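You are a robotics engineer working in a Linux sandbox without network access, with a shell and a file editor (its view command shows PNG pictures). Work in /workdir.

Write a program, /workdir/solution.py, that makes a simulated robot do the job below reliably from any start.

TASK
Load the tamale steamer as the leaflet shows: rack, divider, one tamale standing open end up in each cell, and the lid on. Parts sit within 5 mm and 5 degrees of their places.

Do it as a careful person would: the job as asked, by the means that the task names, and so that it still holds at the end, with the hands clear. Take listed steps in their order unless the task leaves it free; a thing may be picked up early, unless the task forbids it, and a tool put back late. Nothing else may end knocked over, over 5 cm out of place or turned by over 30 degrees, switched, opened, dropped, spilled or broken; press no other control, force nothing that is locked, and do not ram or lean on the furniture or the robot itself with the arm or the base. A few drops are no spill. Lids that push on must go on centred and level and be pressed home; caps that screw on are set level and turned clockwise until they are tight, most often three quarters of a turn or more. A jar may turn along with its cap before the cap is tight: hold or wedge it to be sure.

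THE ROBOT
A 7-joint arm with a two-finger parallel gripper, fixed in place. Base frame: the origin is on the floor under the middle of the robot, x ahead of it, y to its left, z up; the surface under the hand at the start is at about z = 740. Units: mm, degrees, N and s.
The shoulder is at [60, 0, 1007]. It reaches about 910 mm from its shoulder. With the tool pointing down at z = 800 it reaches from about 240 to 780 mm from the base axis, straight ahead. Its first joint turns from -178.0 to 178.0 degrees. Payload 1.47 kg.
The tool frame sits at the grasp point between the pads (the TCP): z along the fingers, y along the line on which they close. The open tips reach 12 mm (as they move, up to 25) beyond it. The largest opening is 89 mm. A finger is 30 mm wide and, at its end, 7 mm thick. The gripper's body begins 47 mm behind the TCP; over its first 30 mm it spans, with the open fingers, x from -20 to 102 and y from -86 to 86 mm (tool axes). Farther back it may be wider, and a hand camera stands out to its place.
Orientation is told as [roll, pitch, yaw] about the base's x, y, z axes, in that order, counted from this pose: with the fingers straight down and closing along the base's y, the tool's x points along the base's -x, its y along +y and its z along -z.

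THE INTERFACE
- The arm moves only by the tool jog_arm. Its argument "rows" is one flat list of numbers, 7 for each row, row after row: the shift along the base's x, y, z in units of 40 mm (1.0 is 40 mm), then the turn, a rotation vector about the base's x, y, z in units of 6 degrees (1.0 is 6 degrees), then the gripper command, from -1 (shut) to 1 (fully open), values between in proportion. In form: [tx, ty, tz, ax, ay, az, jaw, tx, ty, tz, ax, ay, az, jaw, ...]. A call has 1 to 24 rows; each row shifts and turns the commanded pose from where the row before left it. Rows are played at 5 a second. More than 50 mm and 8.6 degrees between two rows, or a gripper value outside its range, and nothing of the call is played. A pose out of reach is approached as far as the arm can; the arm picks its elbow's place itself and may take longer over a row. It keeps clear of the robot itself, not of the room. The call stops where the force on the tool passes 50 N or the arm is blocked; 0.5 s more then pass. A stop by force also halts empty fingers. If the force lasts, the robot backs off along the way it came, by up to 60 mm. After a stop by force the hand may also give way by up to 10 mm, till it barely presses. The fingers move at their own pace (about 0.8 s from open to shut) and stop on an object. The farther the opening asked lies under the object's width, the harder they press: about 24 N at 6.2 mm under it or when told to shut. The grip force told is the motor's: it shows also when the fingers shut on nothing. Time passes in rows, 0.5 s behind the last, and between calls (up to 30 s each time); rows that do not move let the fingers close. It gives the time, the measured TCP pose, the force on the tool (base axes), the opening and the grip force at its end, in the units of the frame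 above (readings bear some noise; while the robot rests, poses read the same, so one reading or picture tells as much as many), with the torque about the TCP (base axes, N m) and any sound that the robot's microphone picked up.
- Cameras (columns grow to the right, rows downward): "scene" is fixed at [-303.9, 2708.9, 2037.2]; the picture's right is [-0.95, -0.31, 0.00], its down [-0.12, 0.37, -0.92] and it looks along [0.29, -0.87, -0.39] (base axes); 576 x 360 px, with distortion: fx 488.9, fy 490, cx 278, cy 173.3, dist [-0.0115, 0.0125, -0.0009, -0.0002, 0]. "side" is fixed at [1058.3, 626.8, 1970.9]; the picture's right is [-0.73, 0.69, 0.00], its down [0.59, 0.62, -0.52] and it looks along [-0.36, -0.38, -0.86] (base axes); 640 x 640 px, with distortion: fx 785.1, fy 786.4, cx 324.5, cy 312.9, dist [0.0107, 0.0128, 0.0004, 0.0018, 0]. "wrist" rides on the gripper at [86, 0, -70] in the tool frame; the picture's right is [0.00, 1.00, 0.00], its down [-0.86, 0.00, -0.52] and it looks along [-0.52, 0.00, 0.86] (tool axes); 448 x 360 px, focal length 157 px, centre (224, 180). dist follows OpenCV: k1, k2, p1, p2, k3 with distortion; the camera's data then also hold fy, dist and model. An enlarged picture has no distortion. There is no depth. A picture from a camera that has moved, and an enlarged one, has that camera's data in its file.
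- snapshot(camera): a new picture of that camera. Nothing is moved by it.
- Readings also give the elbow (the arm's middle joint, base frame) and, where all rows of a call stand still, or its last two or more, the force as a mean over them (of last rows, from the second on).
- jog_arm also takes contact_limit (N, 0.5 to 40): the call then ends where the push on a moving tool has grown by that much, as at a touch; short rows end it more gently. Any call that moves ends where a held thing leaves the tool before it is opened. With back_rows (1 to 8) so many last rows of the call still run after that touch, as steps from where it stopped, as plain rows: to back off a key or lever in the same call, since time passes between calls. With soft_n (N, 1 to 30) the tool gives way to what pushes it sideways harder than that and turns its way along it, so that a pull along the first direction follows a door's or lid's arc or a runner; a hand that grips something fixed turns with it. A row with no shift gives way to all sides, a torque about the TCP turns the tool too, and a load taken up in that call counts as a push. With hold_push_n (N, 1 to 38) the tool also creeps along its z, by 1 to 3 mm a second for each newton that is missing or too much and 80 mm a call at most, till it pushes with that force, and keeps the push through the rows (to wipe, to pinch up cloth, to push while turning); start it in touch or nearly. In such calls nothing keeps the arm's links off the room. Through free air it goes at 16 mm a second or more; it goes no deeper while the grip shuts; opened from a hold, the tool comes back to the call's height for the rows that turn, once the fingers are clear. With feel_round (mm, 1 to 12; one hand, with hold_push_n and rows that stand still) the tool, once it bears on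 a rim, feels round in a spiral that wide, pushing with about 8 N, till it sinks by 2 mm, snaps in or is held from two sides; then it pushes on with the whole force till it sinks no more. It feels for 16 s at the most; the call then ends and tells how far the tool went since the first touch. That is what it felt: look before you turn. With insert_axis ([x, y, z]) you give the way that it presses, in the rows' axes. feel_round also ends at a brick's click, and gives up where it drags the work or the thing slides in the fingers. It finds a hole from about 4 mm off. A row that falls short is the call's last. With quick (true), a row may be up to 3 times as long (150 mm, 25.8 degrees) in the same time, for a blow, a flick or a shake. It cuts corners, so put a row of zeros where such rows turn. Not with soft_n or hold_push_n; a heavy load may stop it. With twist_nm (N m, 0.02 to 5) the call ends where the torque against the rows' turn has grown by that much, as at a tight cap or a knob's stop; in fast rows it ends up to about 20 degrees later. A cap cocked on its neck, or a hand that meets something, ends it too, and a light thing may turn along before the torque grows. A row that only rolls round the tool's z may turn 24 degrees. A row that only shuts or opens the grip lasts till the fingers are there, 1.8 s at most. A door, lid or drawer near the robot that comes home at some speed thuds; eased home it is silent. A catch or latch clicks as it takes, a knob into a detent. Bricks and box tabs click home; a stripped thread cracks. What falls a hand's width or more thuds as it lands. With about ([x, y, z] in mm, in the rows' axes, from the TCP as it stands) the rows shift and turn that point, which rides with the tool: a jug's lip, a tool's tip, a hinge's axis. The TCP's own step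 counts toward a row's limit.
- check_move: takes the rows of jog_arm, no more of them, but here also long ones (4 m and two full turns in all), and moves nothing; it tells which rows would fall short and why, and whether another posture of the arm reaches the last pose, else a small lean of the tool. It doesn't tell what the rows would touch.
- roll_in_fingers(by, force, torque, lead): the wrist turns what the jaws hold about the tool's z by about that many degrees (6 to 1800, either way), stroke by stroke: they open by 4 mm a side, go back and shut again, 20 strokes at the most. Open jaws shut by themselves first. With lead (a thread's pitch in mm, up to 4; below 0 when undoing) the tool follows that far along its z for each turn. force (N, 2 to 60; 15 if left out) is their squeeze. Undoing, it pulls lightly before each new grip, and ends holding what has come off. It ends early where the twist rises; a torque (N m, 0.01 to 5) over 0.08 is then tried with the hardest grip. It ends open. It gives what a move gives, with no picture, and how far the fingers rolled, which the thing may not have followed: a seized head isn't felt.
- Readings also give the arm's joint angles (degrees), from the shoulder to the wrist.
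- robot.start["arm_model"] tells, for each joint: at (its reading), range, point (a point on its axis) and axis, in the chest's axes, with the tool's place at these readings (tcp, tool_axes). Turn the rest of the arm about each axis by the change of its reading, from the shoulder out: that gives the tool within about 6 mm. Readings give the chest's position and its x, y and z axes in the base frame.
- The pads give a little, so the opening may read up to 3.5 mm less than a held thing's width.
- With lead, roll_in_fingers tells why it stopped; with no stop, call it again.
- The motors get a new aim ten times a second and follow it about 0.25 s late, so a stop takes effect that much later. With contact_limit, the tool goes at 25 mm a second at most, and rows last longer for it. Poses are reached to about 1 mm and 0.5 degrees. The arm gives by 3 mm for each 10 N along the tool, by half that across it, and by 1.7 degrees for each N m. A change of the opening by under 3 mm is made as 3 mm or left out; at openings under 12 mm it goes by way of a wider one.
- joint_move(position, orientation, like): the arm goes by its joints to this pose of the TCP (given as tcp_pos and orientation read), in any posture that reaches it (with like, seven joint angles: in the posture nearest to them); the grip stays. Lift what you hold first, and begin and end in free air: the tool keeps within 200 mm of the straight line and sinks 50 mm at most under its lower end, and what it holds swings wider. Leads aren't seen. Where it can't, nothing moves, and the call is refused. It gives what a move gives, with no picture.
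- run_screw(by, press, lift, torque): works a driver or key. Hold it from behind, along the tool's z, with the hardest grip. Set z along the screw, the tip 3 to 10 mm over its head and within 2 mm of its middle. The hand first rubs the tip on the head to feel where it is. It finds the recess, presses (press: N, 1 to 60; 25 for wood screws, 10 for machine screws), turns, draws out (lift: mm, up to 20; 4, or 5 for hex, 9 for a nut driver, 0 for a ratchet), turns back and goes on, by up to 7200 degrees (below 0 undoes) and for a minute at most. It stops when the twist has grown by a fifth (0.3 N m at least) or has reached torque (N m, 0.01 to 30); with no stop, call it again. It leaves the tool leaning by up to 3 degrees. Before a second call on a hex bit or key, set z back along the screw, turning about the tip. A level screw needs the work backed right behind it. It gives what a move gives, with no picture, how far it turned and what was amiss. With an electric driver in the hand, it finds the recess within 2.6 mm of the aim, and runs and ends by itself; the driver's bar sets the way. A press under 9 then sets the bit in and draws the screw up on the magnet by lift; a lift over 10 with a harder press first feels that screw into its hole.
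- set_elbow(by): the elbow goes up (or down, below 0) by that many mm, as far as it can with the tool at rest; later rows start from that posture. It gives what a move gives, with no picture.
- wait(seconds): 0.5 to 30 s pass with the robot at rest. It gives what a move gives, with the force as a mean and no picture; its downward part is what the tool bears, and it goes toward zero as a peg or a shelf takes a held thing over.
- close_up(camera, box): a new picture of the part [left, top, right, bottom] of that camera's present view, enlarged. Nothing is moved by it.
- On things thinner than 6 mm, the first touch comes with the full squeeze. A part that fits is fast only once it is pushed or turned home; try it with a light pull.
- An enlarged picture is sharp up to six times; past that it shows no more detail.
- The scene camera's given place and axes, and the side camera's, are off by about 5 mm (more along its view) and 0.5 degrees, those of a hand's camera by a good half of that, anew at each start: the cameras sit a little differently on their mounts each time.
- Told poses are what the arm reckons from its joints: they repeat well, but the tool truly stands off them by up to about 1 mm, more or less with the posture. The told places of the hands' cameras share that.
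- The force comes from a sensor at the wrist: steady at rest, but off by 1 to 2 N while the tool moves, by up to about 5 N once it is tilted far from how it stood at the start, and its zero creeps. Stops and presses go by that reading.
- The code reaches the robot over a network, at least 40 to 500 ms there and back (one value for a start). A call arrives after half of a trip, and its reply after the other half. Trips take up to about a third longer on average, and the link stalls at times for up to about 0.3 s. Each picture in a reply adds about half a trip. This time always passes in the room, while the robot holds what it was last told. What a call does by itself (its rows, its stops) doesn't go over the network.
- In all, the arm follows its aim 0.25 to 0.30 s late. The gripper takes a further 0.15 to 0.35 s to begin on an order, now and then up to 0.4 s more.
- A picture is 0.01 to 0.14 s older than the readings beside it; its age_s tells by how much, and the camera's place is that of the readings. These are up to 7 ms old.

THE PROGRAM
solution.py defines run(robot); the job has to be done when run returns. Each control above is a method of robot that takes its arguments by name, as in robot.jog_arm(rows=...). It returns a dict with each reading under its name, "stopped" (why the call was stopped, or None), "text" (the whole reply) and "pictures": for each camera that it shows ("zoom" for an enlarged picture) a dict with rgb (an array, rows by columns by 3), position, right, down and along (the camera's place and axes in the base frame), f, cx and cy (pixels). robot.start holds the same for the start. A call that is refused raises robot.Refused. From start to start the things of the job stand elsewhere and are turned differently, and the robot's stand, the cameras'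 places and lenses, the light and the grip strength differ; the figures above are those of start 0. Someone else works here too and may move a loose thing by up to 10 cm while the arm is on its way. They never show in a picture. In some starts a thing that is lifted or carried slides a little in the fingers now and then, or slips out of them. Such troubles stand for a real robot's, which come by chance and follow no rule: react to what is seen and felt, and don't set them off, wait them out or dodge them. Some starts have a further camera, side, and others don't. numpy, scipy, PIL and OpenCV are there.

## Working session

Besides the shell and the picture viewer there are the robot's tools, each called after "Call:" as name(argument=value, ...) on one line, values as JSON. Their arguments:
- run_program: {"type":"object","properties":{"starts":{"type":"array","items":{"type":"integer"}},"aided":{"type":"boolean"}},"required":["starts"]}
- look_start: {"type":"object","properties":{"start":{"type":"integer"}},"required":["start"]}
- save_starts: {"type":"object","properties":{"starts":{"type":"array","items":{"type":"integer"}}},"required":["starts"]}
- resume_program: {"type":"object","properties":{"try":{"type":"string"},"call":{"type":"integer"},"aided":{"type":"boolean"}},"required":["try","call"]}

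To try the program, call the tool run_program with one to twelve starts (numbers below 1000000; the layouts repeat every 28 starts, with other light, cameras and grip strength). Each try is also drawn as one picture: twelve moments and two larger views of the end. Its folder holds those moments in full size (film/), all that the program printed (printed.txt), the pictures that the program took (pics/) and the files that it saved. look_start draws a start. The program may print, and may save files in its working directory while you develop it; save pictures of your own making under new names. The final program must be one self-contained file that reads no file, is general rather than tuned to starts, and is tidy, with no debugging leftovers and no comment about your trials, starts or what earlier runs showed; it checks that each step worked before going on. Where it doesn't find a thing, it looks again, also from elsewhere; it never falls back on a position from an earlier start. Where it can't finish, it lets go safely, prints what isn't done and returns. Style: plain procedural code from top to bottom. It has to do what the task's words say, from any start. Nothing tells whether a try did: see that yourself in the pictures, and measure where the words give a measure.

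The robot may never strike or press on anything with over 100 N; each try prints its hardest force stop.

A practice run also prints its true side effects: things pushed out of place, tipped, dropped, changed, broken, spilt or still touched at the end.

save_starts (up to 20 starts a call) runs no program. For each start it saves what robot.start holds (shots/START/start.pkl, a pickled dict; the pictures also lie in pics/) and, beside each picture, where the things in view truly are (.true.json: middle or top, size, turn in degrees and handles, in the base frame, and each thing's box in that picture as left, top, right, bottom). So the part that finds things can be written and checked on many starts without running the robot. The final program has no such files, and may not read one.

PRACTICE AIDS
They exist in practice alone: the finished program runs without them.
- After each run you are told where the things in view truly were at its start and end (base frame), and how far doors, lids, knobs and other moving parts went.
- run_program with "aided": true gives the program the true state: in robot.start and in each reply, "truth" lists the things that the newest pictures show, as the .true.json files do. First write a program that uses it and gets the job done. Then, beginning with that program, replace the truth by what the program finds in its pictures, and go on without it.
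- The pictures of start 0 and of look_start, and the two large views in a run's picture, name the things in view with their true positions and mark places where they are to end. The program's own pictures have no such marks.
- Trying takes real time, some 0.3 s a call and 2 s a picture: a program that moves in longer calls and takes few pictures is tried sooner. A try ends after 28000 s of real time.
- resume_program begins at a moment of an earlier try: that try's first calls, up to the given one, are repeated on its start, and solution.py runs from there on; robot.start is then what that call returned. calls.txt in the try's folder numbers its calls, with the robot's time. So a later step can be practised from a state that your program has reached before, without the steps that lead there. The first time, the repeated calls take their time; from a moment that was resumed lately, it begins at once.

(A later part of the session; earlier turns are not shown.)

```bash
cd /workdir && cat src/10_head.py src/20_arm.py
```

```text
"""Loads the tamale steamer: rack, divider, seven upright tamales, lid.

Only the wrist camera is used. Things are found by fitting their outlines to the edges in its
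pictures. A tamale is first stood up on the board, then taken from above and lowered into its cell.
Poses are 4 x 4 matrices in the base frame; lengths are in mm and angles in degrees.
"""
import warnings
from contextlib import suppress
from itertools import product

import cv2
import numpy as np
from numpy.linalg import inv
from scipy.optimize import least_squares
from scipy.spatial import ConvexHull
from scipy.spatial.transform import Rotation

warnings.filterwarnings("ignore", "Gimbal lock")

# Sizes of the things; heights count from each thing's own foot.
TABLE_Z = 740.0
POT_RADIUS, POT_BORE, POT_HEIGHT, POT_FLOOR = 96.6, 92.6, 158.0, 4.0
HANDLE_REACH, HANDLE_HEIGHT, HANDLE_RADIUS = 124.0, 139.5, 4.5
RACK_RADIUS, RACK_DECK, RACK_HEIGHT, POST_RADIUS = 90.2, 26.0, 148.0, 7.0
DECK_THICKNESS, RACK_HOLE_RADIUS, RACK_HOLE_RINGS = 3.0, 2.9, ((21.6, 8), (39.6, 14), (57.6, 20), (75.6, 26))
LEG_RING, LEG_RADIUS = 73.3, 4.6
VANE_RADIUS, VANE_HEIGHT, VANE_HALF = 88.7, 65.5, 1.0
TUBE_RADIUS, TUBE_BORE, TUBE_HEIGHT = 12.2, 8.0, 112.3
LID_RADIUS, LID_EDGE, LID_HEIGHT, LIP_RADIUS, LIP_DEPTH = 99.0, 9.6, 53.0, 88.0, 8.0
KNOB_RADIUS, KNOB_EDGE = 16.8, 49.5
TAMALE_WIDTH, TAMALE_THICKNESS, TAMALE_LENGTH = 47.0, 33.0, 114.0
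BOARD_HALF_X, BOARD_HALF_Y, BOARD_HEIGHT = 155.0, 160.0, 12.0
LEAFLET_HALF_WIDTH, LEAFLET_DEPTH, LEAFLET_HEIGHT = 212.0, 148.0, 265.0

# A tamale's husk and tie as ovals (z, half width, half thickness, y), and its frayed rim.
HUSK_SECTIONS = ((-55.3, 19.8, 12.3, -2.8), (-48.2, 22.6, 16.2, -1.3), (-30.0, 23.9, 17.2, -1.0),
                 (0.0, 24.0, 17.0, -0.7), (25.0, 23.1, 14.6, -0.5), (50.0, 20.0, 13.0, 0.0))
TIE, TIE_HALF = (-12.9, 25.4, 18.1, -0.6), 2.0
RIM_HALF_WIDTHS = (19.6, 18.4, 17.2, 19.7, 19.2, 19.7, 20.1, 18.7, 17.8, 18.5, 17.5, 20.4,
                   20.5, 20.8, 20.9, 19.7, 19.2, 21.2, 21.1, 22.0, 21.7, 19.4, 19.7, 17.4,
                   19.8, 19.9, 19.8, 20.0, 18.8, 17.2, 18.2, 18.3, 19.3, 20.6, 19.9)
RIM_HEIGHTS = (58.9, 55.2, 52.1, 56.0, 58.7, 57.4, 54.3, 52.4, 53.3, 55.8, 58.3, 58.5,
               55.6, 52.7, 52.2, 56.7, 58.7, 52.0, 53.0, 58.7, 56.4, 52.1, 52.6, 56.3,
               58.1, 58.3, 55.5, 53.4, 52.2, 54.4, 57.6, 58.8, 56.3, 52.4, 54.6)

CELLS = 7
CELL_ANGLE = 360.0 / CELLS
CELL_RADIUS = 64.0

# Where the steel parts are held: the height of the pads on the post, tube or knob, and its width.
HOLDS = {"rack": (131, 2 * POST_RADIUS), "divider": (93, 2 * TUBE_RADIUS), "lid": (44, 2 * KNOB_RADIUS)}
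# For a part that lies on its side: the height of the pads, and the hand's leans from its axis.
SIDE_HOLDS = {"rack": (88, (80, 90, 70, 60, 50)), "divider": (85, (60, 70, 50)), "lid": (44, ())}
# For a part that is taken by its edge: how many such holds it has, their width, and the tilt that it is set down in.
EDGE_HOLDS = {"rack": (6, DECK_THICKNESS, 125.3), "divider": (CELLS, DECK_THICKNESS, 90), "lid": (12, 12.0, 50)}

APPROACH = 80.0
FULL_OPENING = 88.8
SHOULDER = np.array([60.0, 0.0, 0.0])


class Mishap(Exception):
    """A step went wrong; a fresh look may mend it."""


# ---------------------------------------------------------------- poses

def shift(x, y, z):
    pose = np.eye(4)
    pose[:3, 3] = x, y, z
    return pose


def turn(axis, degrees):
    pose = np.eye(4)
    pose[:3, :3] = Rotation.from_euler(axis, degrees, degrees=True).as_matrix()
    return pose


def upright(x, y, z, yaw):
    return shift(x, y, z) @ turn("z", yaw)


def hand_down(yaw=0.0, lean=0.0):
    """Fingers down, the camera's side towards yaw; a positive lean raises the camera."""
    return turn("z", yaw) @ turn("y", -lean) @ np.diag([1.0, -1.0, -1.0, 1.0])


def lying(x, y, z, yaw, pitch=0.0, roll=0.0):
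    """A tamale on its side with its open end towards yaw."""
    return upright(x, y, z, yaw) @ turn("y", 90 - pitch) @ turn("z", roll - 90)


def turned(pose, angles, axis="z"):
    return [pose @ turn(axis, angle) for angle in angles]


def raised(pose, height):
    return shift(0, 0, height) @ pose


def apply(pose, points):
    """Points (n x 3) carried by one pose or by a stack of poses."""
    return points @ np.swapaxes(pose[..., :3, :3], -1, -2) + pose[..., None, :3, 3]


def heading(vector):
    return np.degrees(np.arctan2(vector[1], vector[0]))


def tilt(pose):
    return np.degrees(np.arccos(np.clip(pose[2, 2], -1, 1)))


def wrap(angle, period=360.0):
    return (angle + period / 2) % period - period / 2


def bearing(pose):
    """The direction of a pose from the shoulder."""
    return heading(pose[:3, 3] - SHOULDER)


def apart(pose, other):
    """Level distance between two poses."""
    return np.linalg.norm(pose[:2, 3] - other[:2, 3])


def mismatch(pose, other):
    """Distance and angle between two poses."""
    return (np.linalg.norm(pose[:3, 3] - other[:3, 3]),
            np.degrees(Rotation.from_matrix(pose[:3, :3] @ other[:3, :3].T).magnitude()))


def nudge(pose, step):
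    """The pose shifted and turned along and about its own axes."""
    change = shift(*step[:3])
    change[:3, :3] = Rotation.from_rotvec(step[3:], degrees=True).as_matrix()
    return pose @ change


def circle(radius, z, count):
    angles = np.arange(count) * 2 * np.pi / count
    return np.column_stack([radius * np.cos(angles), radius * np.sin(angles), np.full(count, float(z))])


def grid(reach, step, axes=((1, 0, 0), (0, 1, 0))):
    """Offsets that fill a disc in the plane of two axes."""
    steps = np.arange(-(reach // step), reach // step + 1) * step
    pairs = np.stack(np.meshgrid(steps, steps), -1).reshape(-1, 2)
    return pairs[np.hypot(*pairs.T) <= reach] @ np.array(axes, float)


# ---------------------------------------------------------------- the arm's kinematics

def read_arm_model(start):
    model = start["arm_model"]
    chest = np.eye(4)
    chest[:3, :3] = np.transpose(start["chest axes"])
    chest[:3, 3] = start["chest position"]
    axes = np.array(model["axis"]) @ chest[:3, :3].T
    tool = np.eye(4)
    tool[:3, :3] = Rotation.from_matrix(np.transpose(model["tool_axes"])).as_matrix()
    tool[:3, 3] = model["tcp"]
    return {"at": np.array(model["at"]), "range": np.array(model["range"]), "tool": chest @ tool,
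            "points": apply(chest, np.array(model["point"])),
            "axes": axes / np.linalg.norm(axes, axis=1, keepdims=True)}


def forward(arm, joints):
    """Tool poses, and a point and the direction of each joint's axis, for n x 7 joint angles."""
    chain = np.tile(np.eye(4), (len(joints), 1, 1))
    points, axes = [], []
    for point, axis, angle in zip(arm["points"], arm["axes"], np.radians(joints - arm["at"]).T):
        points.append(chain[:, :3, :3] @ point + chain[:, :3, 3])
        axes.append(chain[:, :3, :3] @ axis)
        link = np.tile(np.eye(4), (len(joints), 1, 1))
        link[:, :3, :3] = Rotation.from_rotvec(angle[:, None] * axis).as_matrix()
        link[:, :3, 3] = point - link[:, :3, :3] @ point
        chain = chain @ link
    return chain @ arm["tool"], np.stack(points, 1), np.stack(axes, 1)


def inverse(arm, poses):
    """Joint angles for a stack of tool poses, and which of the poses are in easy reach.

    The elbow stays up and the wrist is bent so that its bulk lies above the tool's axis.
    """
    poses = np.array(poses)
    wrist = poses[:, :3, 3] - 250 * poses[:, :3, 2] - arm["points"][0]
    joints = np.tile([0.0, 25.0, 0.0, 90.0, 0.0, 70.0, 0.0], (len(poses), 1))
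    joints[:, 0] = heading(wrist.T)
    for joint, column in ((4, 2), (6, 0)):
        tools, _, axes = forward(arm, joints)
        axis, have, want = axes[:, joint], tools[:, :3, column], poses[:, :3, column]
        along = (have * axis).sum(1) * (want * axis).sum(1)
        joints[:, joint] = np.degrees(np.arctan2((np.cross(have, want) * axis).sum(1), (have * want).sum(1) - along))
    free = [0, 1, 3, 4, 5, 6]
    for _ in range(25):
        tools, points, axes = forward(arm, joints)
        twist = Rotation.from_matrix(poses[:, :3, :3] @ np.swapaxes(tools[:, :3, :3], 1, 2)).as_rotvec()
        error = np.hstack([(poses[:, :3, 3] - tools[:, :3, 3]) / 300, twist])
        columns = np.concatenate([np.cross(axes, tools[:, None, :3, 3] - points) / 300, axes], 2)[:, free]
        step = np.linalg.solve(columns @ np.swapaxes(columns, 1, 2) + 1e-3 * np.eye(6), columns @ error[..., None])
        step = np.degrees(step[..., 0])
        joints[:, free] += step / np.maximum(1, np.abs(step).max(1, keepdims=True) / 25)
        joints = np.clip(wrap(joints), [-120, -45, 0, 36, -180, 15, -180], [120, 105, 0, 162, 180, 140, 180])
    inside = ((joints > arm["range"][:, 0] + 6) & (joints < arm["range"][:, 1] - 6)).all(1)
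    return joints, inside & (np.linalg.norm(error, axis=1) < 2e-3)


# ---------------------------------------------------------------- clearance

def tip_reach(opening):
    """How far the fingertips stand out beyond the TCP."""
    return np.interp(opening, [0, 35, 47, 62, 75, FULL_OPENING], [25, 25, 23.5, 21, 17, 12])


def hand_spheres(opening):
    """Spheres (x, y, z, radius; tool frame) that cover the fingers, the gripper's body and the camera."""
    tip, half = tip_reach(opening), opening / 2
    apex = np.interp(opening, [0, 35, 62, FULL_OPENING], [50, 62, 72, 80])
    spheres = [(0, 0, -150, 40), (0, 0, -190, 42), (0, 0, -235, 44), (-42, 0, -104, 27), (90, 0, -78, 21),
               (55, 0, -105, 10)]
    for side in (-1, 1):
        spheres += [(x, side * (half + 3.5), tip - back, 3.5) for x in (-12, 0, 12) for back in (3.5, 15, 28)]
        spheres += [(0, side * (half + 6), tip - back, 8) for back in (18, 30)]
        spheres += [(x, side * (half + 10), tip - 47, 8) for x in (-7, 7)]
        spheres += [(0, side * (apex + half + 10) / 2, tip - 63, 10), (0, side * apex, tip - 80, 10),
                    (0, side * 28, -70, 27), (0, side * 22, -110, 33), (0, side * 45, -160, 12)]
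    return np.array(spheres + [(0, 0, -70, 25)], float)


def load_spheres(kind):
    """Spheres that cover a carried thing, in its own frame."""
    if kind == "tamale":
        return np.array([(x, 0, z, 16.5) for x in (-7, 7) for z in (-40, -20, 0, 20, 40)])
    radius, top = {"rack": (RACK_RADIUS, RACK_DECK), "divider": (VANE_RADIUS, VANE_HEIGHT),
                   "lid": (LID_RADIUS, LID_EDGE)}[kind]
    count = CELLS if kind == "divider" else 24
    rings = [circle(r, z, count) for r in (radius - 5, radius / 2) for z in (5, top / 2, top - 5)]
    centres = np.vstack([*rings, circle(BLOCKS[kind][-1][3] - 5, BLOCKS[kind][-1][5] - 5, 6)])
    return np.column_stack([centres, np.full(len(centres), 5.0)])


def underside(kind, pose):
    """The height of a thing's lowest point."""
    spheres = load_spheres(kind)
    return (apply(pose, spheres[:, :3])[:, 2] - spheres[:, 3]).min()


# Blocks that cover each thing, in its own frame: x, half length, half width, rounding, bottom, top, wall.
BLOCKS = {
    "pot": [(0, 0, 0, POT_RADIUS, 0, POT_HEIGHT, POT_RADIUS - POT_BORE),
            (-112, 8, 27, 9, 130, 146, np.inf), (112, 8, 27, 9, 130, 146, np.inf)],
    "rack": [(0, 0, 0, RACK_RADIUS, 0, RACK_DECK, np.inf), (0, 0, 0, POST_RADIUS, 0, RACK_HEIGHT, np.inf)],
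    "divider": [(0, 0, 0, VANE_RADIUS, 0, VANE_HEIGHT, np.inf), (0, 0, 0, TUBE_RADIUS, 0, TUBE_HEIGHT, np.inf)],
    "lid": [(0, 0, 0, LID_RADIUS, 0, 18, np.inf), (0, 0, 0, 55, 0, 27, np.inf),
            (0, 0, 0, KNOB_RADIUS, 0, LID_HEIGHT, np.inf)],
    "tamale": [(0, 7, 0, 16.5, -57, 20, np.inf), (0, 8, 0, 14.5, 20, 58, np.inf)],
    "board": [(0, BOARD_HALF_X, BOARD_HALF_Y, 0, 0, BOARD_HEIGHT, np.inf)],
    "leaflet": [(LEAFLET_DEPTH * k / 8 + 30, 30, LEAFLET_HALF_WIDTH, 0, 0, LEAFLET_HEIGHT * (k + 1) / 8, np.inf)
                for k in range(8)]}


def kind_of(name):
    return name.split()[0]


def gap_to_things(world, centres, radii, ignore=()):
    """For each set of spheres (centres: n x m x 3), the least gap to the table and the things on it.

    When nothing else helps, tamales count as a little thinner, since they give way to a finger.
    """
    gap = centres[..., 2] - (0 if "table" in ignore else TABLE_Z)
    for name, pose in world["things"].items():
        if name in ignore:
            continue
        x, y, z = np.moveaxis(apply(inv(pose), centres), -1, 0)
        give = 5 if world["stuck"] and kind_of(name) == "tamale" else 0
        for middle, length, width, rounding, bottom, top, wall in BLOCKS[kind_of(name)]:
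            along, across = np.abs(x - middle) - length, np.abs(y) - width
            side = np.hypot(np.maximum(along, 0), np.maximum(across, 0)) + np.minimum(np.maximum(along, across), 0)
            side, end = np.maximum(side - rounding, rounding - side - wall), np.maximum(z - top, bottom - z)
            outside = np.hypot(np.maximum(side, 0), np.maximum(end, 0))
            gap = np.minimum(gap, give + outside + np.minimum(np.maximum(side, end), 0))
    return (gap - radii).min(-1)


def clearance(world, joints, opening, load=None, ignore=()):
    """The least gap of the arm, the hand and its load (kind, pose in the tool frame) in each posture."""
    tools, points, axes = forward(world["arm"], joints)
    spheres = hand_spheres(opening)
    if load:
        carried = load_spheres(load[0])
        spheres = np.vstack([spheres, np.column_stack([apply(load[1], carried[:, :3]), carried[:, 3]])])
    elbow, wrist = points[:, 3], points[:, 4]
    links = [wrist, wrist + 55 * axes[:, 5], wrist - 55 * axes[:, 5], wrist - 90 * axes[:, 4],
             wrist - 180 * axes[:, 4], (elbow + wrist) / 2, elbow]
    centres = np.concatenate([apply(tools, spheres[:, :3]), np.stack(links, 1)], 1)
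    return gap_to_things(world, centres, np.r_[spheres[:, 3], 50, 46, 46, 60, 55, 55, 70], ignore)


def room(world, poses, opening, ignore=()):
    """The clearance at each of the tool poses; -inf where one is out of reach."""
    gaps = np.full(len(poses), -np.inf)
    if len(poses):
        joints, reached = inverse(world["arm"], poses)
        if reached.any():
            gaps[reached] = clearance(world, joints[reached], opening, ignore=ignore)
    return gaps


# ---------------------------------------------------------------- moving

def note(world, reply, aim=None):
    """Keeps the robot's newest readings and the pose that it is told to hold. Tells whether it was stopped."""
    world["tool"] = shift(*reply["tcp_pos"]) @ turn("xyz", reply["orientation"]) @ np.diag([-1.0, 1.0, -1.0, 1.0])
    world["joints"] = np.array(reply["joint angles"])
    world["opening"], world["grip force"] = reply["grip_width"], reply["finger_force"]
    stopped = reply.get("stopped") or ""
    world["aim"] = world["tool"] if aim is None or stopped else aim
    if world["held"]:
        kind = kind_of(world["held"])
        shut = world["opening"] < world["width"] - 7 or "left the tool" in stopped
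        if world["grip force"] < 1 if kind == "tamale" else shut:
            world["held"] = None
            raise Mishap(f"the {kind} slipped out of the fingers")
    return bool(stopped)


def jog(world, goal, step=30.0, **options):
    """Moves the tool straight to a pose, step mm a row. Tells whether it was stopped on the way."""
    way = goal[:3, 3] - world["aim"][:3, 3]
    twist = Rotation.from_matrix(goal[:3, :3] @ world["aim"][:3, :3].T).as_rotvec(degrees=True)
    count = int(max(1, np.ceil(np.linalg.norm(way) / step), np.ceil(np.linalg.norm(twist) / 5)))
    row = [*(way / count / 40).tolist(), *(twist / count / 6).tolist(), world["jaw"]]
    for done in range(0, count, 24):
        if note(world, world["robot"].jog_arm(rows=row * min(24, count - done), **options), goal):
            return True
    return False


def set_opening(world, opening):
    world["jaw"] = float(np.clip(2 * opening / FULL_OPENING - 1, -1, 1))
    note(world, world["robot"].jog_arm(rows=[0, 0, 0, 0, 0, 0, world["jaw"]] * 3), world["aim"])


def subdivided(route, most):
    """The postures that follow the first of a route, with more between them where a joint turns over most degrees."""
    return np.vstack([np.linspace(a, b, 2 + int(np.abs(b - a).max() / most))[1:] for a, b in zip(route, route[1:])])


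def clear_route(world, end):
    """Postures that lead to the end posture, rising on the way as far as is needed to clear everything."""
    start, load = world["joints"], world["held"] and (kind_of(world["held"]), world["grip"])
    gaps = clearance(world, np.array([start, end]), world["opening"], load)
    if gaps[1] < -8:
        raise Mishap("there is no room for the hand")
    least = min(20, gaps.min() - max(2, gaps.min() / 3))
    lifts = [(a, b) for a in range(0, 41, 5) for b in range(0, 41, 5)]
    for lift in sorted(lifts, key=lambda lift: sum(lift) + max(lift)):
        vias = [joints + by * np.array([0, -1, 0, 0, 0, np.cos(np.radians(joints[4])), 0])
                for joints, by in zip((start, end), lift) if by]
        route = [start, *vias, end]
        if clearance(world, subdivided(route, 1.5), world["opening"], load).min() >= least:
            return subdivided(route, 30)
    raise Mishap("there is no clear way for the arm")


def travel(world, goal):
    """Takes the tool to a pose through free air: straight if it is near, else by the joints."""
    distance, angle = mismatch(goal, world["aim"])
    if distance < 25 and angle < 12:
        stopped = distance + angle > 0.3 and jog(world, goal, 8)
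    else:
        (end,), (reached,) = inverse(world["arm"], [goal])
        if not reached:
            raise Mishap("a place is out of the arm's reach")
        route, stopped = clear_route(world, end), False
        for joints, pose in zip(route, [*forward(world["arm"], route)[0][:-1], goal]):
            angles = Rotation.from_matrix(pose[:3, :3] @ np.diag([-1.0, 1.0, -1.0])).as_euler("xyz", degrees=True)
            stopped = stopped or note(world, world["robot"].joint_move(
                position=pose[:3, 3].tolist(), orientation=angles.tolist(), like=joints.tolist()), pose)
    if stopped:
        raise Mishap("the arm was stopped on its way")
```

```bash
cd /workdir && cat src/30_shapes.py src/40_vision.py
```

```text
# ---------------------------------------------------------------- outlines
# An outline is a stack of short pieces (n x 2 x 3) in the thing's own frame, as seen from an eye.

def loop(points):
    return np.stack([points, np.roll(points, -1, 0)], 1)


def line(start, end, count):
    points = np.linspace(start, end, count + 1)
    return np.stack([points[:-1], points[1:]], 1)


def rod(start, end, radius, eye, count):
    """The two edges of a round bar."""
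    axis = np.subtract(end, start) / np.linalg.norm(np.subtract(end, start))
    across = np.cross(axis, eye - start)
    distance = np.linalg.norm(across)
    if distance < 2 * radius:
        return np.zeros((0, 2, 3))
    near = radius / distance
    return np.vstack([line(start, end, count)
                      + near * (near * np.cross(across, axis) + side * np.sqrt(1 - near ** 2) * across)
                      for side in (-1, 1)])


def pot_outline(eye):
    parts = [loop(circle(radius, POT_HEIGHT, 72)) for radius in (POT_RADIUS, POT_BORE)]
    for side in (-1, 1):
        bar = [(side * HANDLE_REACH, y, HANDLE_HEIGHT) for y in (-20, 20)]
        parts.append(rod(*bar, HANDLE_RADIUS, eye, 6))
        for y in (-1, 1):
            arm = [(side * x, y * half, HANDLE_HEIGHT) for x, half in ((102, 32.5), (118, 28.6))]
            parts.append(rod(*arm, HANDLE_RADIUS, eye, 4))
    return np.vstack(parts)


def rack_holes():
    return np.vstack([circle(radius, RACK_DECK, count) for radius, count in RACK_HOLE_RINGS])


def crossing(pieces, eye, axis, level):
    """Where the sight line of each piece passes through a plane; NaN if it doesn't."""
    middles = pieces.mean(1)
    share = (level - middles[:, axis]) / (eye[axis] - middles[:, axis] + 1e-9)
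    return middles + np.where((share > 0) & (share < 1), share, np.nan)[:, None] * (eye - middles)


def deck_outline(eye):
    """The rack without its holes, which looks the same however it is turned about its post."""
    post = rod((0, 0, 45), (0, 0, RACK_HEIGHT - 12), POST_RADIUS, eye, 10)
    hidden = np.hypot(*crossing(post, eye, 2, RACK_DECK)[:, :2].T) < RACK_RADIUS
    return np.vstack([loop(circle(RACK_RADIUS, RACK_DECK - DECK_THICKNESS * (eye[2] < RACK_DECK), 60)), post[~hidden]])


def rack_outline(eye):
    """From above, the rack shows its holes; from the side or from below, its legs."""
    if eye[2] - RACK_DECK > 0.3 * np.linalg.norm(eye):
        spokes = circle(RACK_HOLE_RADIUS, 0, 3)
        hole = np.stack([spokes + np.cross([0, 0, side * 0.1], spokes) for side in (-1, 1)], 1)
        return np.vstack([deck_outline(eye), (rack_holes()[:, None, None] + hole).reshape(-1, 2, 3)])
    legs = np.vstack([rod(foot, foot + (0, 0, 19), LEG_RADIUS, eye, 5) for foot in circle(LEG_RING, 2, 6)])
    hidden = np.hypot(*crossing(legs, eye, 2, RACK_DECK)[:, :2].T) < RACK_RADIUS
    return np.vstack([deck_outline(eye), legs[~hidden]])


def divider_outline(eye):
    end, vanes = TUBE_HEIGHT * (eye[2] > 0), turned(np.eye(4), np.arange(CELLS) * CELL_ANGLE)
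    parts = [loop(circle(radius, end, 16)) for radius in (TUBE_RADIUS, TUBE_BORE)]
    parts.append(rod((0, 0, VANE_HEIGHT + 5), (0, 0, TUBE_HEIGHT - 5), TUBE_RADIUS, eye, 4))
    for y in (-VANE_HALF, VANE_HALF):
        edges = [line((22, y, z), (VANE_RADIUS - 4, y, z), 7) for z in (0, VANE_HEIGHT)]
        edges.append(line((VANE_RADIUS, y, 5), (VANE_RADIUS, y, VANE_HEIGHT - 5), 4))
        parts += [apply(vane, np.vstack(edges)) for vane in vanes]
    pieces = np.vstack(parts)
    for vane in vanes:
        x, _, z = crossing(pieces @ vane[:3, :3], eye @ vane[:3, :3], 1, 0).T
        pieces = pieces[~((x > 0) & (x < VANE_RADIUS) & (z > 0) & (z < VANE_HEIGHT))]
    return pieces


def lid_outline(eye):
    if eye[2] < 0:
        return np.vstack([loop(circle(LID_RADIUS, LIP_DEPTH, 60)), loop(circle(LIP_RADIUS, 0, 30))])
    return np.vstack([loop(circle(LID_RADIUS, LID_EDGE, 60)), loop(circle(KNOB_RADIUS, KNOB_EDGE, 30))])


def board_outline(eye):
    corners = np.array([(x * BOARD_HALF_X, y * BOARD_HALF_Y, BOARD_HEIGHT - 2)
                        for x, y in ((1, 1), (-1, 1), (-1, -1), (1, -1))])
    return np.vstack([line(start, end, 20) for start, end in loop(corners)])


def leaflet_outline(eye):
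    foot = np.array([(0, -LEAFLET_HALF_WIDTH, 0), (0, LEAFLET_HALF_WIDTH, 0)])
    return np.vstack([line(*foot, 30), *(line(end, end + (LEAFLET_DEPTH, 0, LEAFLET_HEIGHT), 15) for end in foot)])


def oval(z, half_width, half_thickness, y=0.0):
    return circle(1, z, 36) * (half_width, half_thickness, 1) + (0, y, 0)


def tamale_outline(eye):
    """The husk's silhouette, the tie round it and the frayed rim. z runs to the open end and x along the width."""
    husk = np.vstack([oval(*section) for section in HUSK_SECTIONS])
    view = Rotation.align_vectors([[0, 0, 1]], [-eye])[0].apply(husk - eye)
    hull = loop(husk[ConvexHull(view[:, :2] / view[:, 2:]).vertices])
    hull = hull[hull[:, :, 2].min(1) < husk[-1, 2]]
    parts = [line(start, end, 1 + int(np.linalg.norm(end - start) / 4)) for start, end in hull]
    ties = [loop(oval(TIE[0] + z, *TIE[1:])) for z in (-TIE_HALF, TIE_HALF)]
    rim = apply(turn("z", 90), circle(1, 0, len(RIM_HEIGHTS))) * np.outer(RIM_HALF_WIDTHS, (1, 0.672, 0))
    rim[:, 2] = RIM_HEIGHTS
    rims = [loop(rim * (width, thickness, 1)) for width, thickness in ((1.03, 1.045), (0.97, 0.955))]
    for pieces in ties + rims:
        sight = (eye - pieces[:, 0]) / np.linalg.norm(eye)
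        outward = pieces[:, 0, :2] * (1, 2)
        facing = (outward * sight[:, :2]).sum(1) > 0.1 * np.linalg.norm(outward, axis=1)
        parts.append(pieces[facing | (pieces[:, 0, 2] > 0) & (sight[:, 2] > 0.15)])
    return np.vstack(parts)


OUTLINES = {"pot": pot_outline, "deck": deck_outline, "rack": rack_outline, "divider": divider_outline,
            "lid": lid_outline, "board": board_outline, "leaflet": leaflet_outline, "tamale": tamale_outline}


# ---------------------------------------------------------------- pictures

def camera_of(picture):
    camera = shift(*picture["position"])
    axes = np.transpose([picture[axis] for axis in ("right", "down", "along")])
    camera[:3, :3] = Rotation.from_matrix(axes).as_matrix()
    return {"camera": camera, "f": picture["f"], "centre": picture["cx"] + 1j * picture["cy"]}


def project(view, points):
    """Pixels, as complex numbers, of points in the base frame."""
    local = (points - view["camera"][:3, 3]) @ view["camera"][:3, :3]
    return view["centre"] + view["f"] * (local[..., 0] + 1j * local[..., 1]) / np.maximum(local[..., 2], 1)


def point_at(view, pixel, z):
    """The point at height z that a pixel looks at."""
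    slope = (pixel - view["centre"]) / view["f"]
    ray, eye = view["camera"][:3, :3] @ (slope.real, slope.imag, 1), view["camera"][:3, 3]
    return eye + ray * (z - eye[2]) / min(ray[2], -1e-3)


def sample(image, pixels):
    """The image's values at the pixels; zero outside it."""
    flat = pixels.reshape(-1, pixels.shape[-1])
    maps = flat.real.astype(np.float32), flat.imag.astype(np.float32)
    return cv2.remap(image, *maps, cv2.INTER_LINEAR).reshape(pixels.shape + image.shape[2:])


def cover(view, points, margin=2):
    """An image that is 1 within the hull of the points, widened by margin pixels, and 0 elsewhere."""
    pixels = project(view, points.reshape(-1, 3))
    corners = np.column_stack([pixels.real, pixels.imag]).round().clip(-2e4, 2e4).astype(np.int32)
    image = cv2.fillConvexPoly(np.zeros_like(view["free"]), cv2.convexHull(corners), 1)
    return cv2.dilate(image, np.ones((2 * margin + 1, 2 * margin + 1)))


def masked(view, keep):
    return {**view, "free": view["free"] * keep, "layers": {}}


def read_view(world, picture):
    """Prepares a wrist picture: its camera, its edges, its yellowness and the part that the hand leaves free."""
    view = camera_of(picture)
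    view["camera"] = nudge(view["camera"], world["mount"])
    rgb = picture["rgb"].astype(np.float32)
    shades = view["shades"] = cv2.GaussianBlur(np.log(rgb + 25), (0, 0), 1.0)
    slopes = (cv2.Scharr(shades, -1, 1, 0) + 1j * cv2.Scharr(shades, -1, 0, 1)) / 32
    power, doubled = (np.abs(slopes) ** 2).mean(2), (slopes ** 2).mean(2)
    view["floor"] = 6 * np.percentile(power, 25) + 5e-5
    view["slopes"] = np.dstack([power, doubled.real, doubled.imag]).astype(np.float32)
    view["edges"] = (view["slopes"][..., 1:] / (power + view["floor"])[..., None]).astype(np.float32)
    red, green, blue = np.moveaxis(cv2.GaussianBlur(np.log(rgb + 10), (0, 0), 1.2), 2, 0)
    view["yellow"] = green - blue - 0.6 * np.abs(red - green)
    view["free"] = np.pad(np.ones(np.subtract(power.shape, 10), np.float32), 5)
    tip, half = tip_reach(world["opening"]), world["opening"] / 2
    for side in (-1, 1):
        for levels in (((tip, half, half + 8), (tip - 12, half, half + 14), (tip - 40, half, half + 17)),
                       ((tip - 40, half, half + 20), (-60, 15, 85))):
            corners = np.array([(x, side * y, z) for x in (-16, 16) for z, *ys in levels for y in ys])
            view = masked(view, 1 - cover(view, apply(world["tool"], corners)))
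    return view


def only_changes(view):
    """The view without the edges that the first picture from the same place had, too."""
    before, kernel = view["first shades"], np.ones((5, 5), np.uint8)
    shades = view["shades"] - np.median(view["shades"] - before, (0, 1))
    change = np.maximum(shades - cv2.dilate(before, kernel), cv2.erode(before, kernel) - shades).max(2)
    changed = cv2.morphologyEx((change > 0.12).astype(np.float32), cv2.MORPH_OPEN, kernel[:3, :3])
    return {**view, "edges": view["edges"] * cv2.dilate(changed, kernel)[..., None], "layers": {}}


def close_up(world, box):
    reply = world["robot"].close_up(camera="wrist", box=[int(round(edge)) for edge in box])
    return read_view(world, reply["pictures"]["zoom"])


def photograph(world, kind, pose, margin=14):
    """An enlarged wrist picture of a thing."""
    lens = {**world["lens"], "camera": world["tool"] @ world["lens"]["camera"]}
    pixels, size = project(lens, outline(lens, kind, pose)).ravel(), world["lens"]["size"]
    pixels = np.column_stack([pixels.real, pixels.imag]).clip(0, size)
    low, high = pixels.min(0) - margin, pixels.max(0) + margin
    extent = size * np.clip(((high - low) / size).max(), 1 / 5, 1)
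    corner = np.clip((low + high - extent) / 2, 0, size - extent)
    return close_up(world, [*corner, *(corner + extent)])


# ---------------------------------------------------------------- fitting outlines to pictures

def outline(view, kind, pose):
    """A thing's outline in the base frame, as the view's camera sees it."""
    return apply(pose, OUTLINES[kind]((inv(pose) @ view["camera"][:, 3])[:3]))


def pieces_in_view(view, pieces):
    """The middle pixel and the unit normal of each piece."""
    ends = project(view, pieces)
    way = ends[..., 1] - ends[..., 0]
    return ends.mean(-1), 1j * way / (np.abs(way) + 1e-6)


def agreement(view, pieces, offsets, blur):
    """For each offset of the pieces, the sum of the edge evidence along them and how many of them show."""
    if blur not in view["layers"]:
        edges = cv2.GaussianBlur(view["edges"], (0, 0), blur) if blur else view["edges"]
        view["layers"][blur] = np.dstack([edges * view["free"][..., None], view["free"]])
    axes, eye = view["camera"][:3, :3], view["camera"][:3, 3]
    middles, ways = [(part @ axes).T.astype(np.float32) for part in (pieces.mean(1) - eye, pieces[:, 1] - pieces[:, 0])]
    sums = []
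    for first in range(0, len(offsets), 300):
        x, y, z = middles[:, None] + (offsets[first:first + 300] @ axes).T.astype(np.float32)[..., None]
        x, y = x / np.maximum(z, 1), y / np.maximum(z, 1)
        values = cv2.remap(view["layers"][blur], x * float(view["f"]) + float(view["centre"].real),
                           y * float(view["f"]) + float(view["centre"].imag), cv2.INTER_LINEAR)
        u, v = ways[0] - x * ways[2], ways[1] - y * ways[2]
        evidence = (values[..., 0] * (v * v - u * u) - 2 * values[..., 1] * u * v) / (u * u + v * v + 1e-9)
        sums.append([evidence.sum(1), values[..., 2].sum(1)])
    return np.hstack(sums)


def match(views, kind, pose, offsets=np.zeros((1, 3)), blur=0.0, most=400, from_above=False):
    """How well a thing's outline fits the views, from 0 to 1, at each offset from a pose."""
    sums, count = 0, 0
    for view in views:
        pieces = outline({"camera": raised(pose, 1e4)} if from_above else view, kind, pose)
        pieces = pieces[np.linspace(0, len(pieces) - 1, min(most, len(pieces))).astype(int)]
        sums, count = sums + agreement(view, pieces, offsets, blur), max(count, len(pieces))
    return sums[0] / (sums[1] + 0.25 * count)


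def edge_offsets(view, middles, normals, reach):
    """How many pixels along its normal each piece has its likeliest edge, and that edge's weight."""
    steps = np.linspace(-reach - 0.5, reach + 0.5, int(4 * reach) + 3)
    pixels = middles[:, None] + steps * normals[:, None]
    power, real, imag = np.moveaxis(sample(view["slopes"], pixels), -1, 0)
    aligned = real * (normals ** 2).real[:, None] + imag * (normals ** 2).imag[:, None]
    strength = np.sqrt(np.maximum(power + aligned, 0))
    before, middle, after = strength[:, :-2], strength[:, 1:-1], strength[:, 2:]
    weight = np.maximum(aligned / (power + 2 * view["floor"]), 0) ** 2 * (sample(view["free"], pixels) > 0.99)
    weight = weight[:, 1:-1] * (middle > before) * (middle >= after) * np.exp(-(steps[1:-1] / reach) ** 2)
    peaks = steps[1:-1] + (steps[1] - steps[0]) * (after - before) / (2 * np.maximum(2 * middle - before - after, 1e-9))
    best = np.arange(len(weight)), weight.argmax(1)
    return peaks[best] * (weight[best] > 0), weight[best]


def refine(views, kind, pose, play, reaches=(6, 4, 3, 3, 2, 2, 1.5, 1.5)):
    """Draws a thing's outline onto the nearest edges. play tells how far each of nudge's six steps may be off."""
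    gone = np.zeros(6)
    for reach in reaches:
        curvature, pull = 10 * np.eye(6), -10 * gone
        for view in views:
            pieces = outline(view, kind, pose)
            middles, normals = pieces_in_view(view, pieces)
            offsets, weights = edge_offsets(view, middles, normals, reach)
            changes = np.array([nudge(pose, step) @ inv(pose) for step in np.diag([0, *play])[:, 1:] / 100])
            moved = project(view, apply(changes, pieces.mean(1)))
            rates = (100 * (moved[1:] - moved[0]) / (normals + 1e-9)).real
            curvature, pull = curvature + rates * weights @ rates.T, pull + rates @ (weights * offsets)
        step = np.linalg.solve(curvature, pull)
        gone, pose = gone + step, nudge(pose, step * play)
    return pose


def best_of(fits):
    return max(fits, key=lambda fit: fit[1])


def best_fit(views, kind, guesses, offsets, play, keep=3, blur=2.0):
    """Tries each guess at each offset and refines the best few. Returns the best pose and how well it fits."""
    scores = np.array([match(views, kind, guess, offsets, blur, 130) for guess in guesses])
    fits = [refine(views, kind, shift(*offsets[scores[k].argmax()]) @ guesses[k], play)
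            for k in np.argsort(-scores.max(1))[:keep]]
    qualities = [match(views, kind, fit)[0] for fit in fits]
    return fits[np.argmax(qualities)], max(qualities)
```

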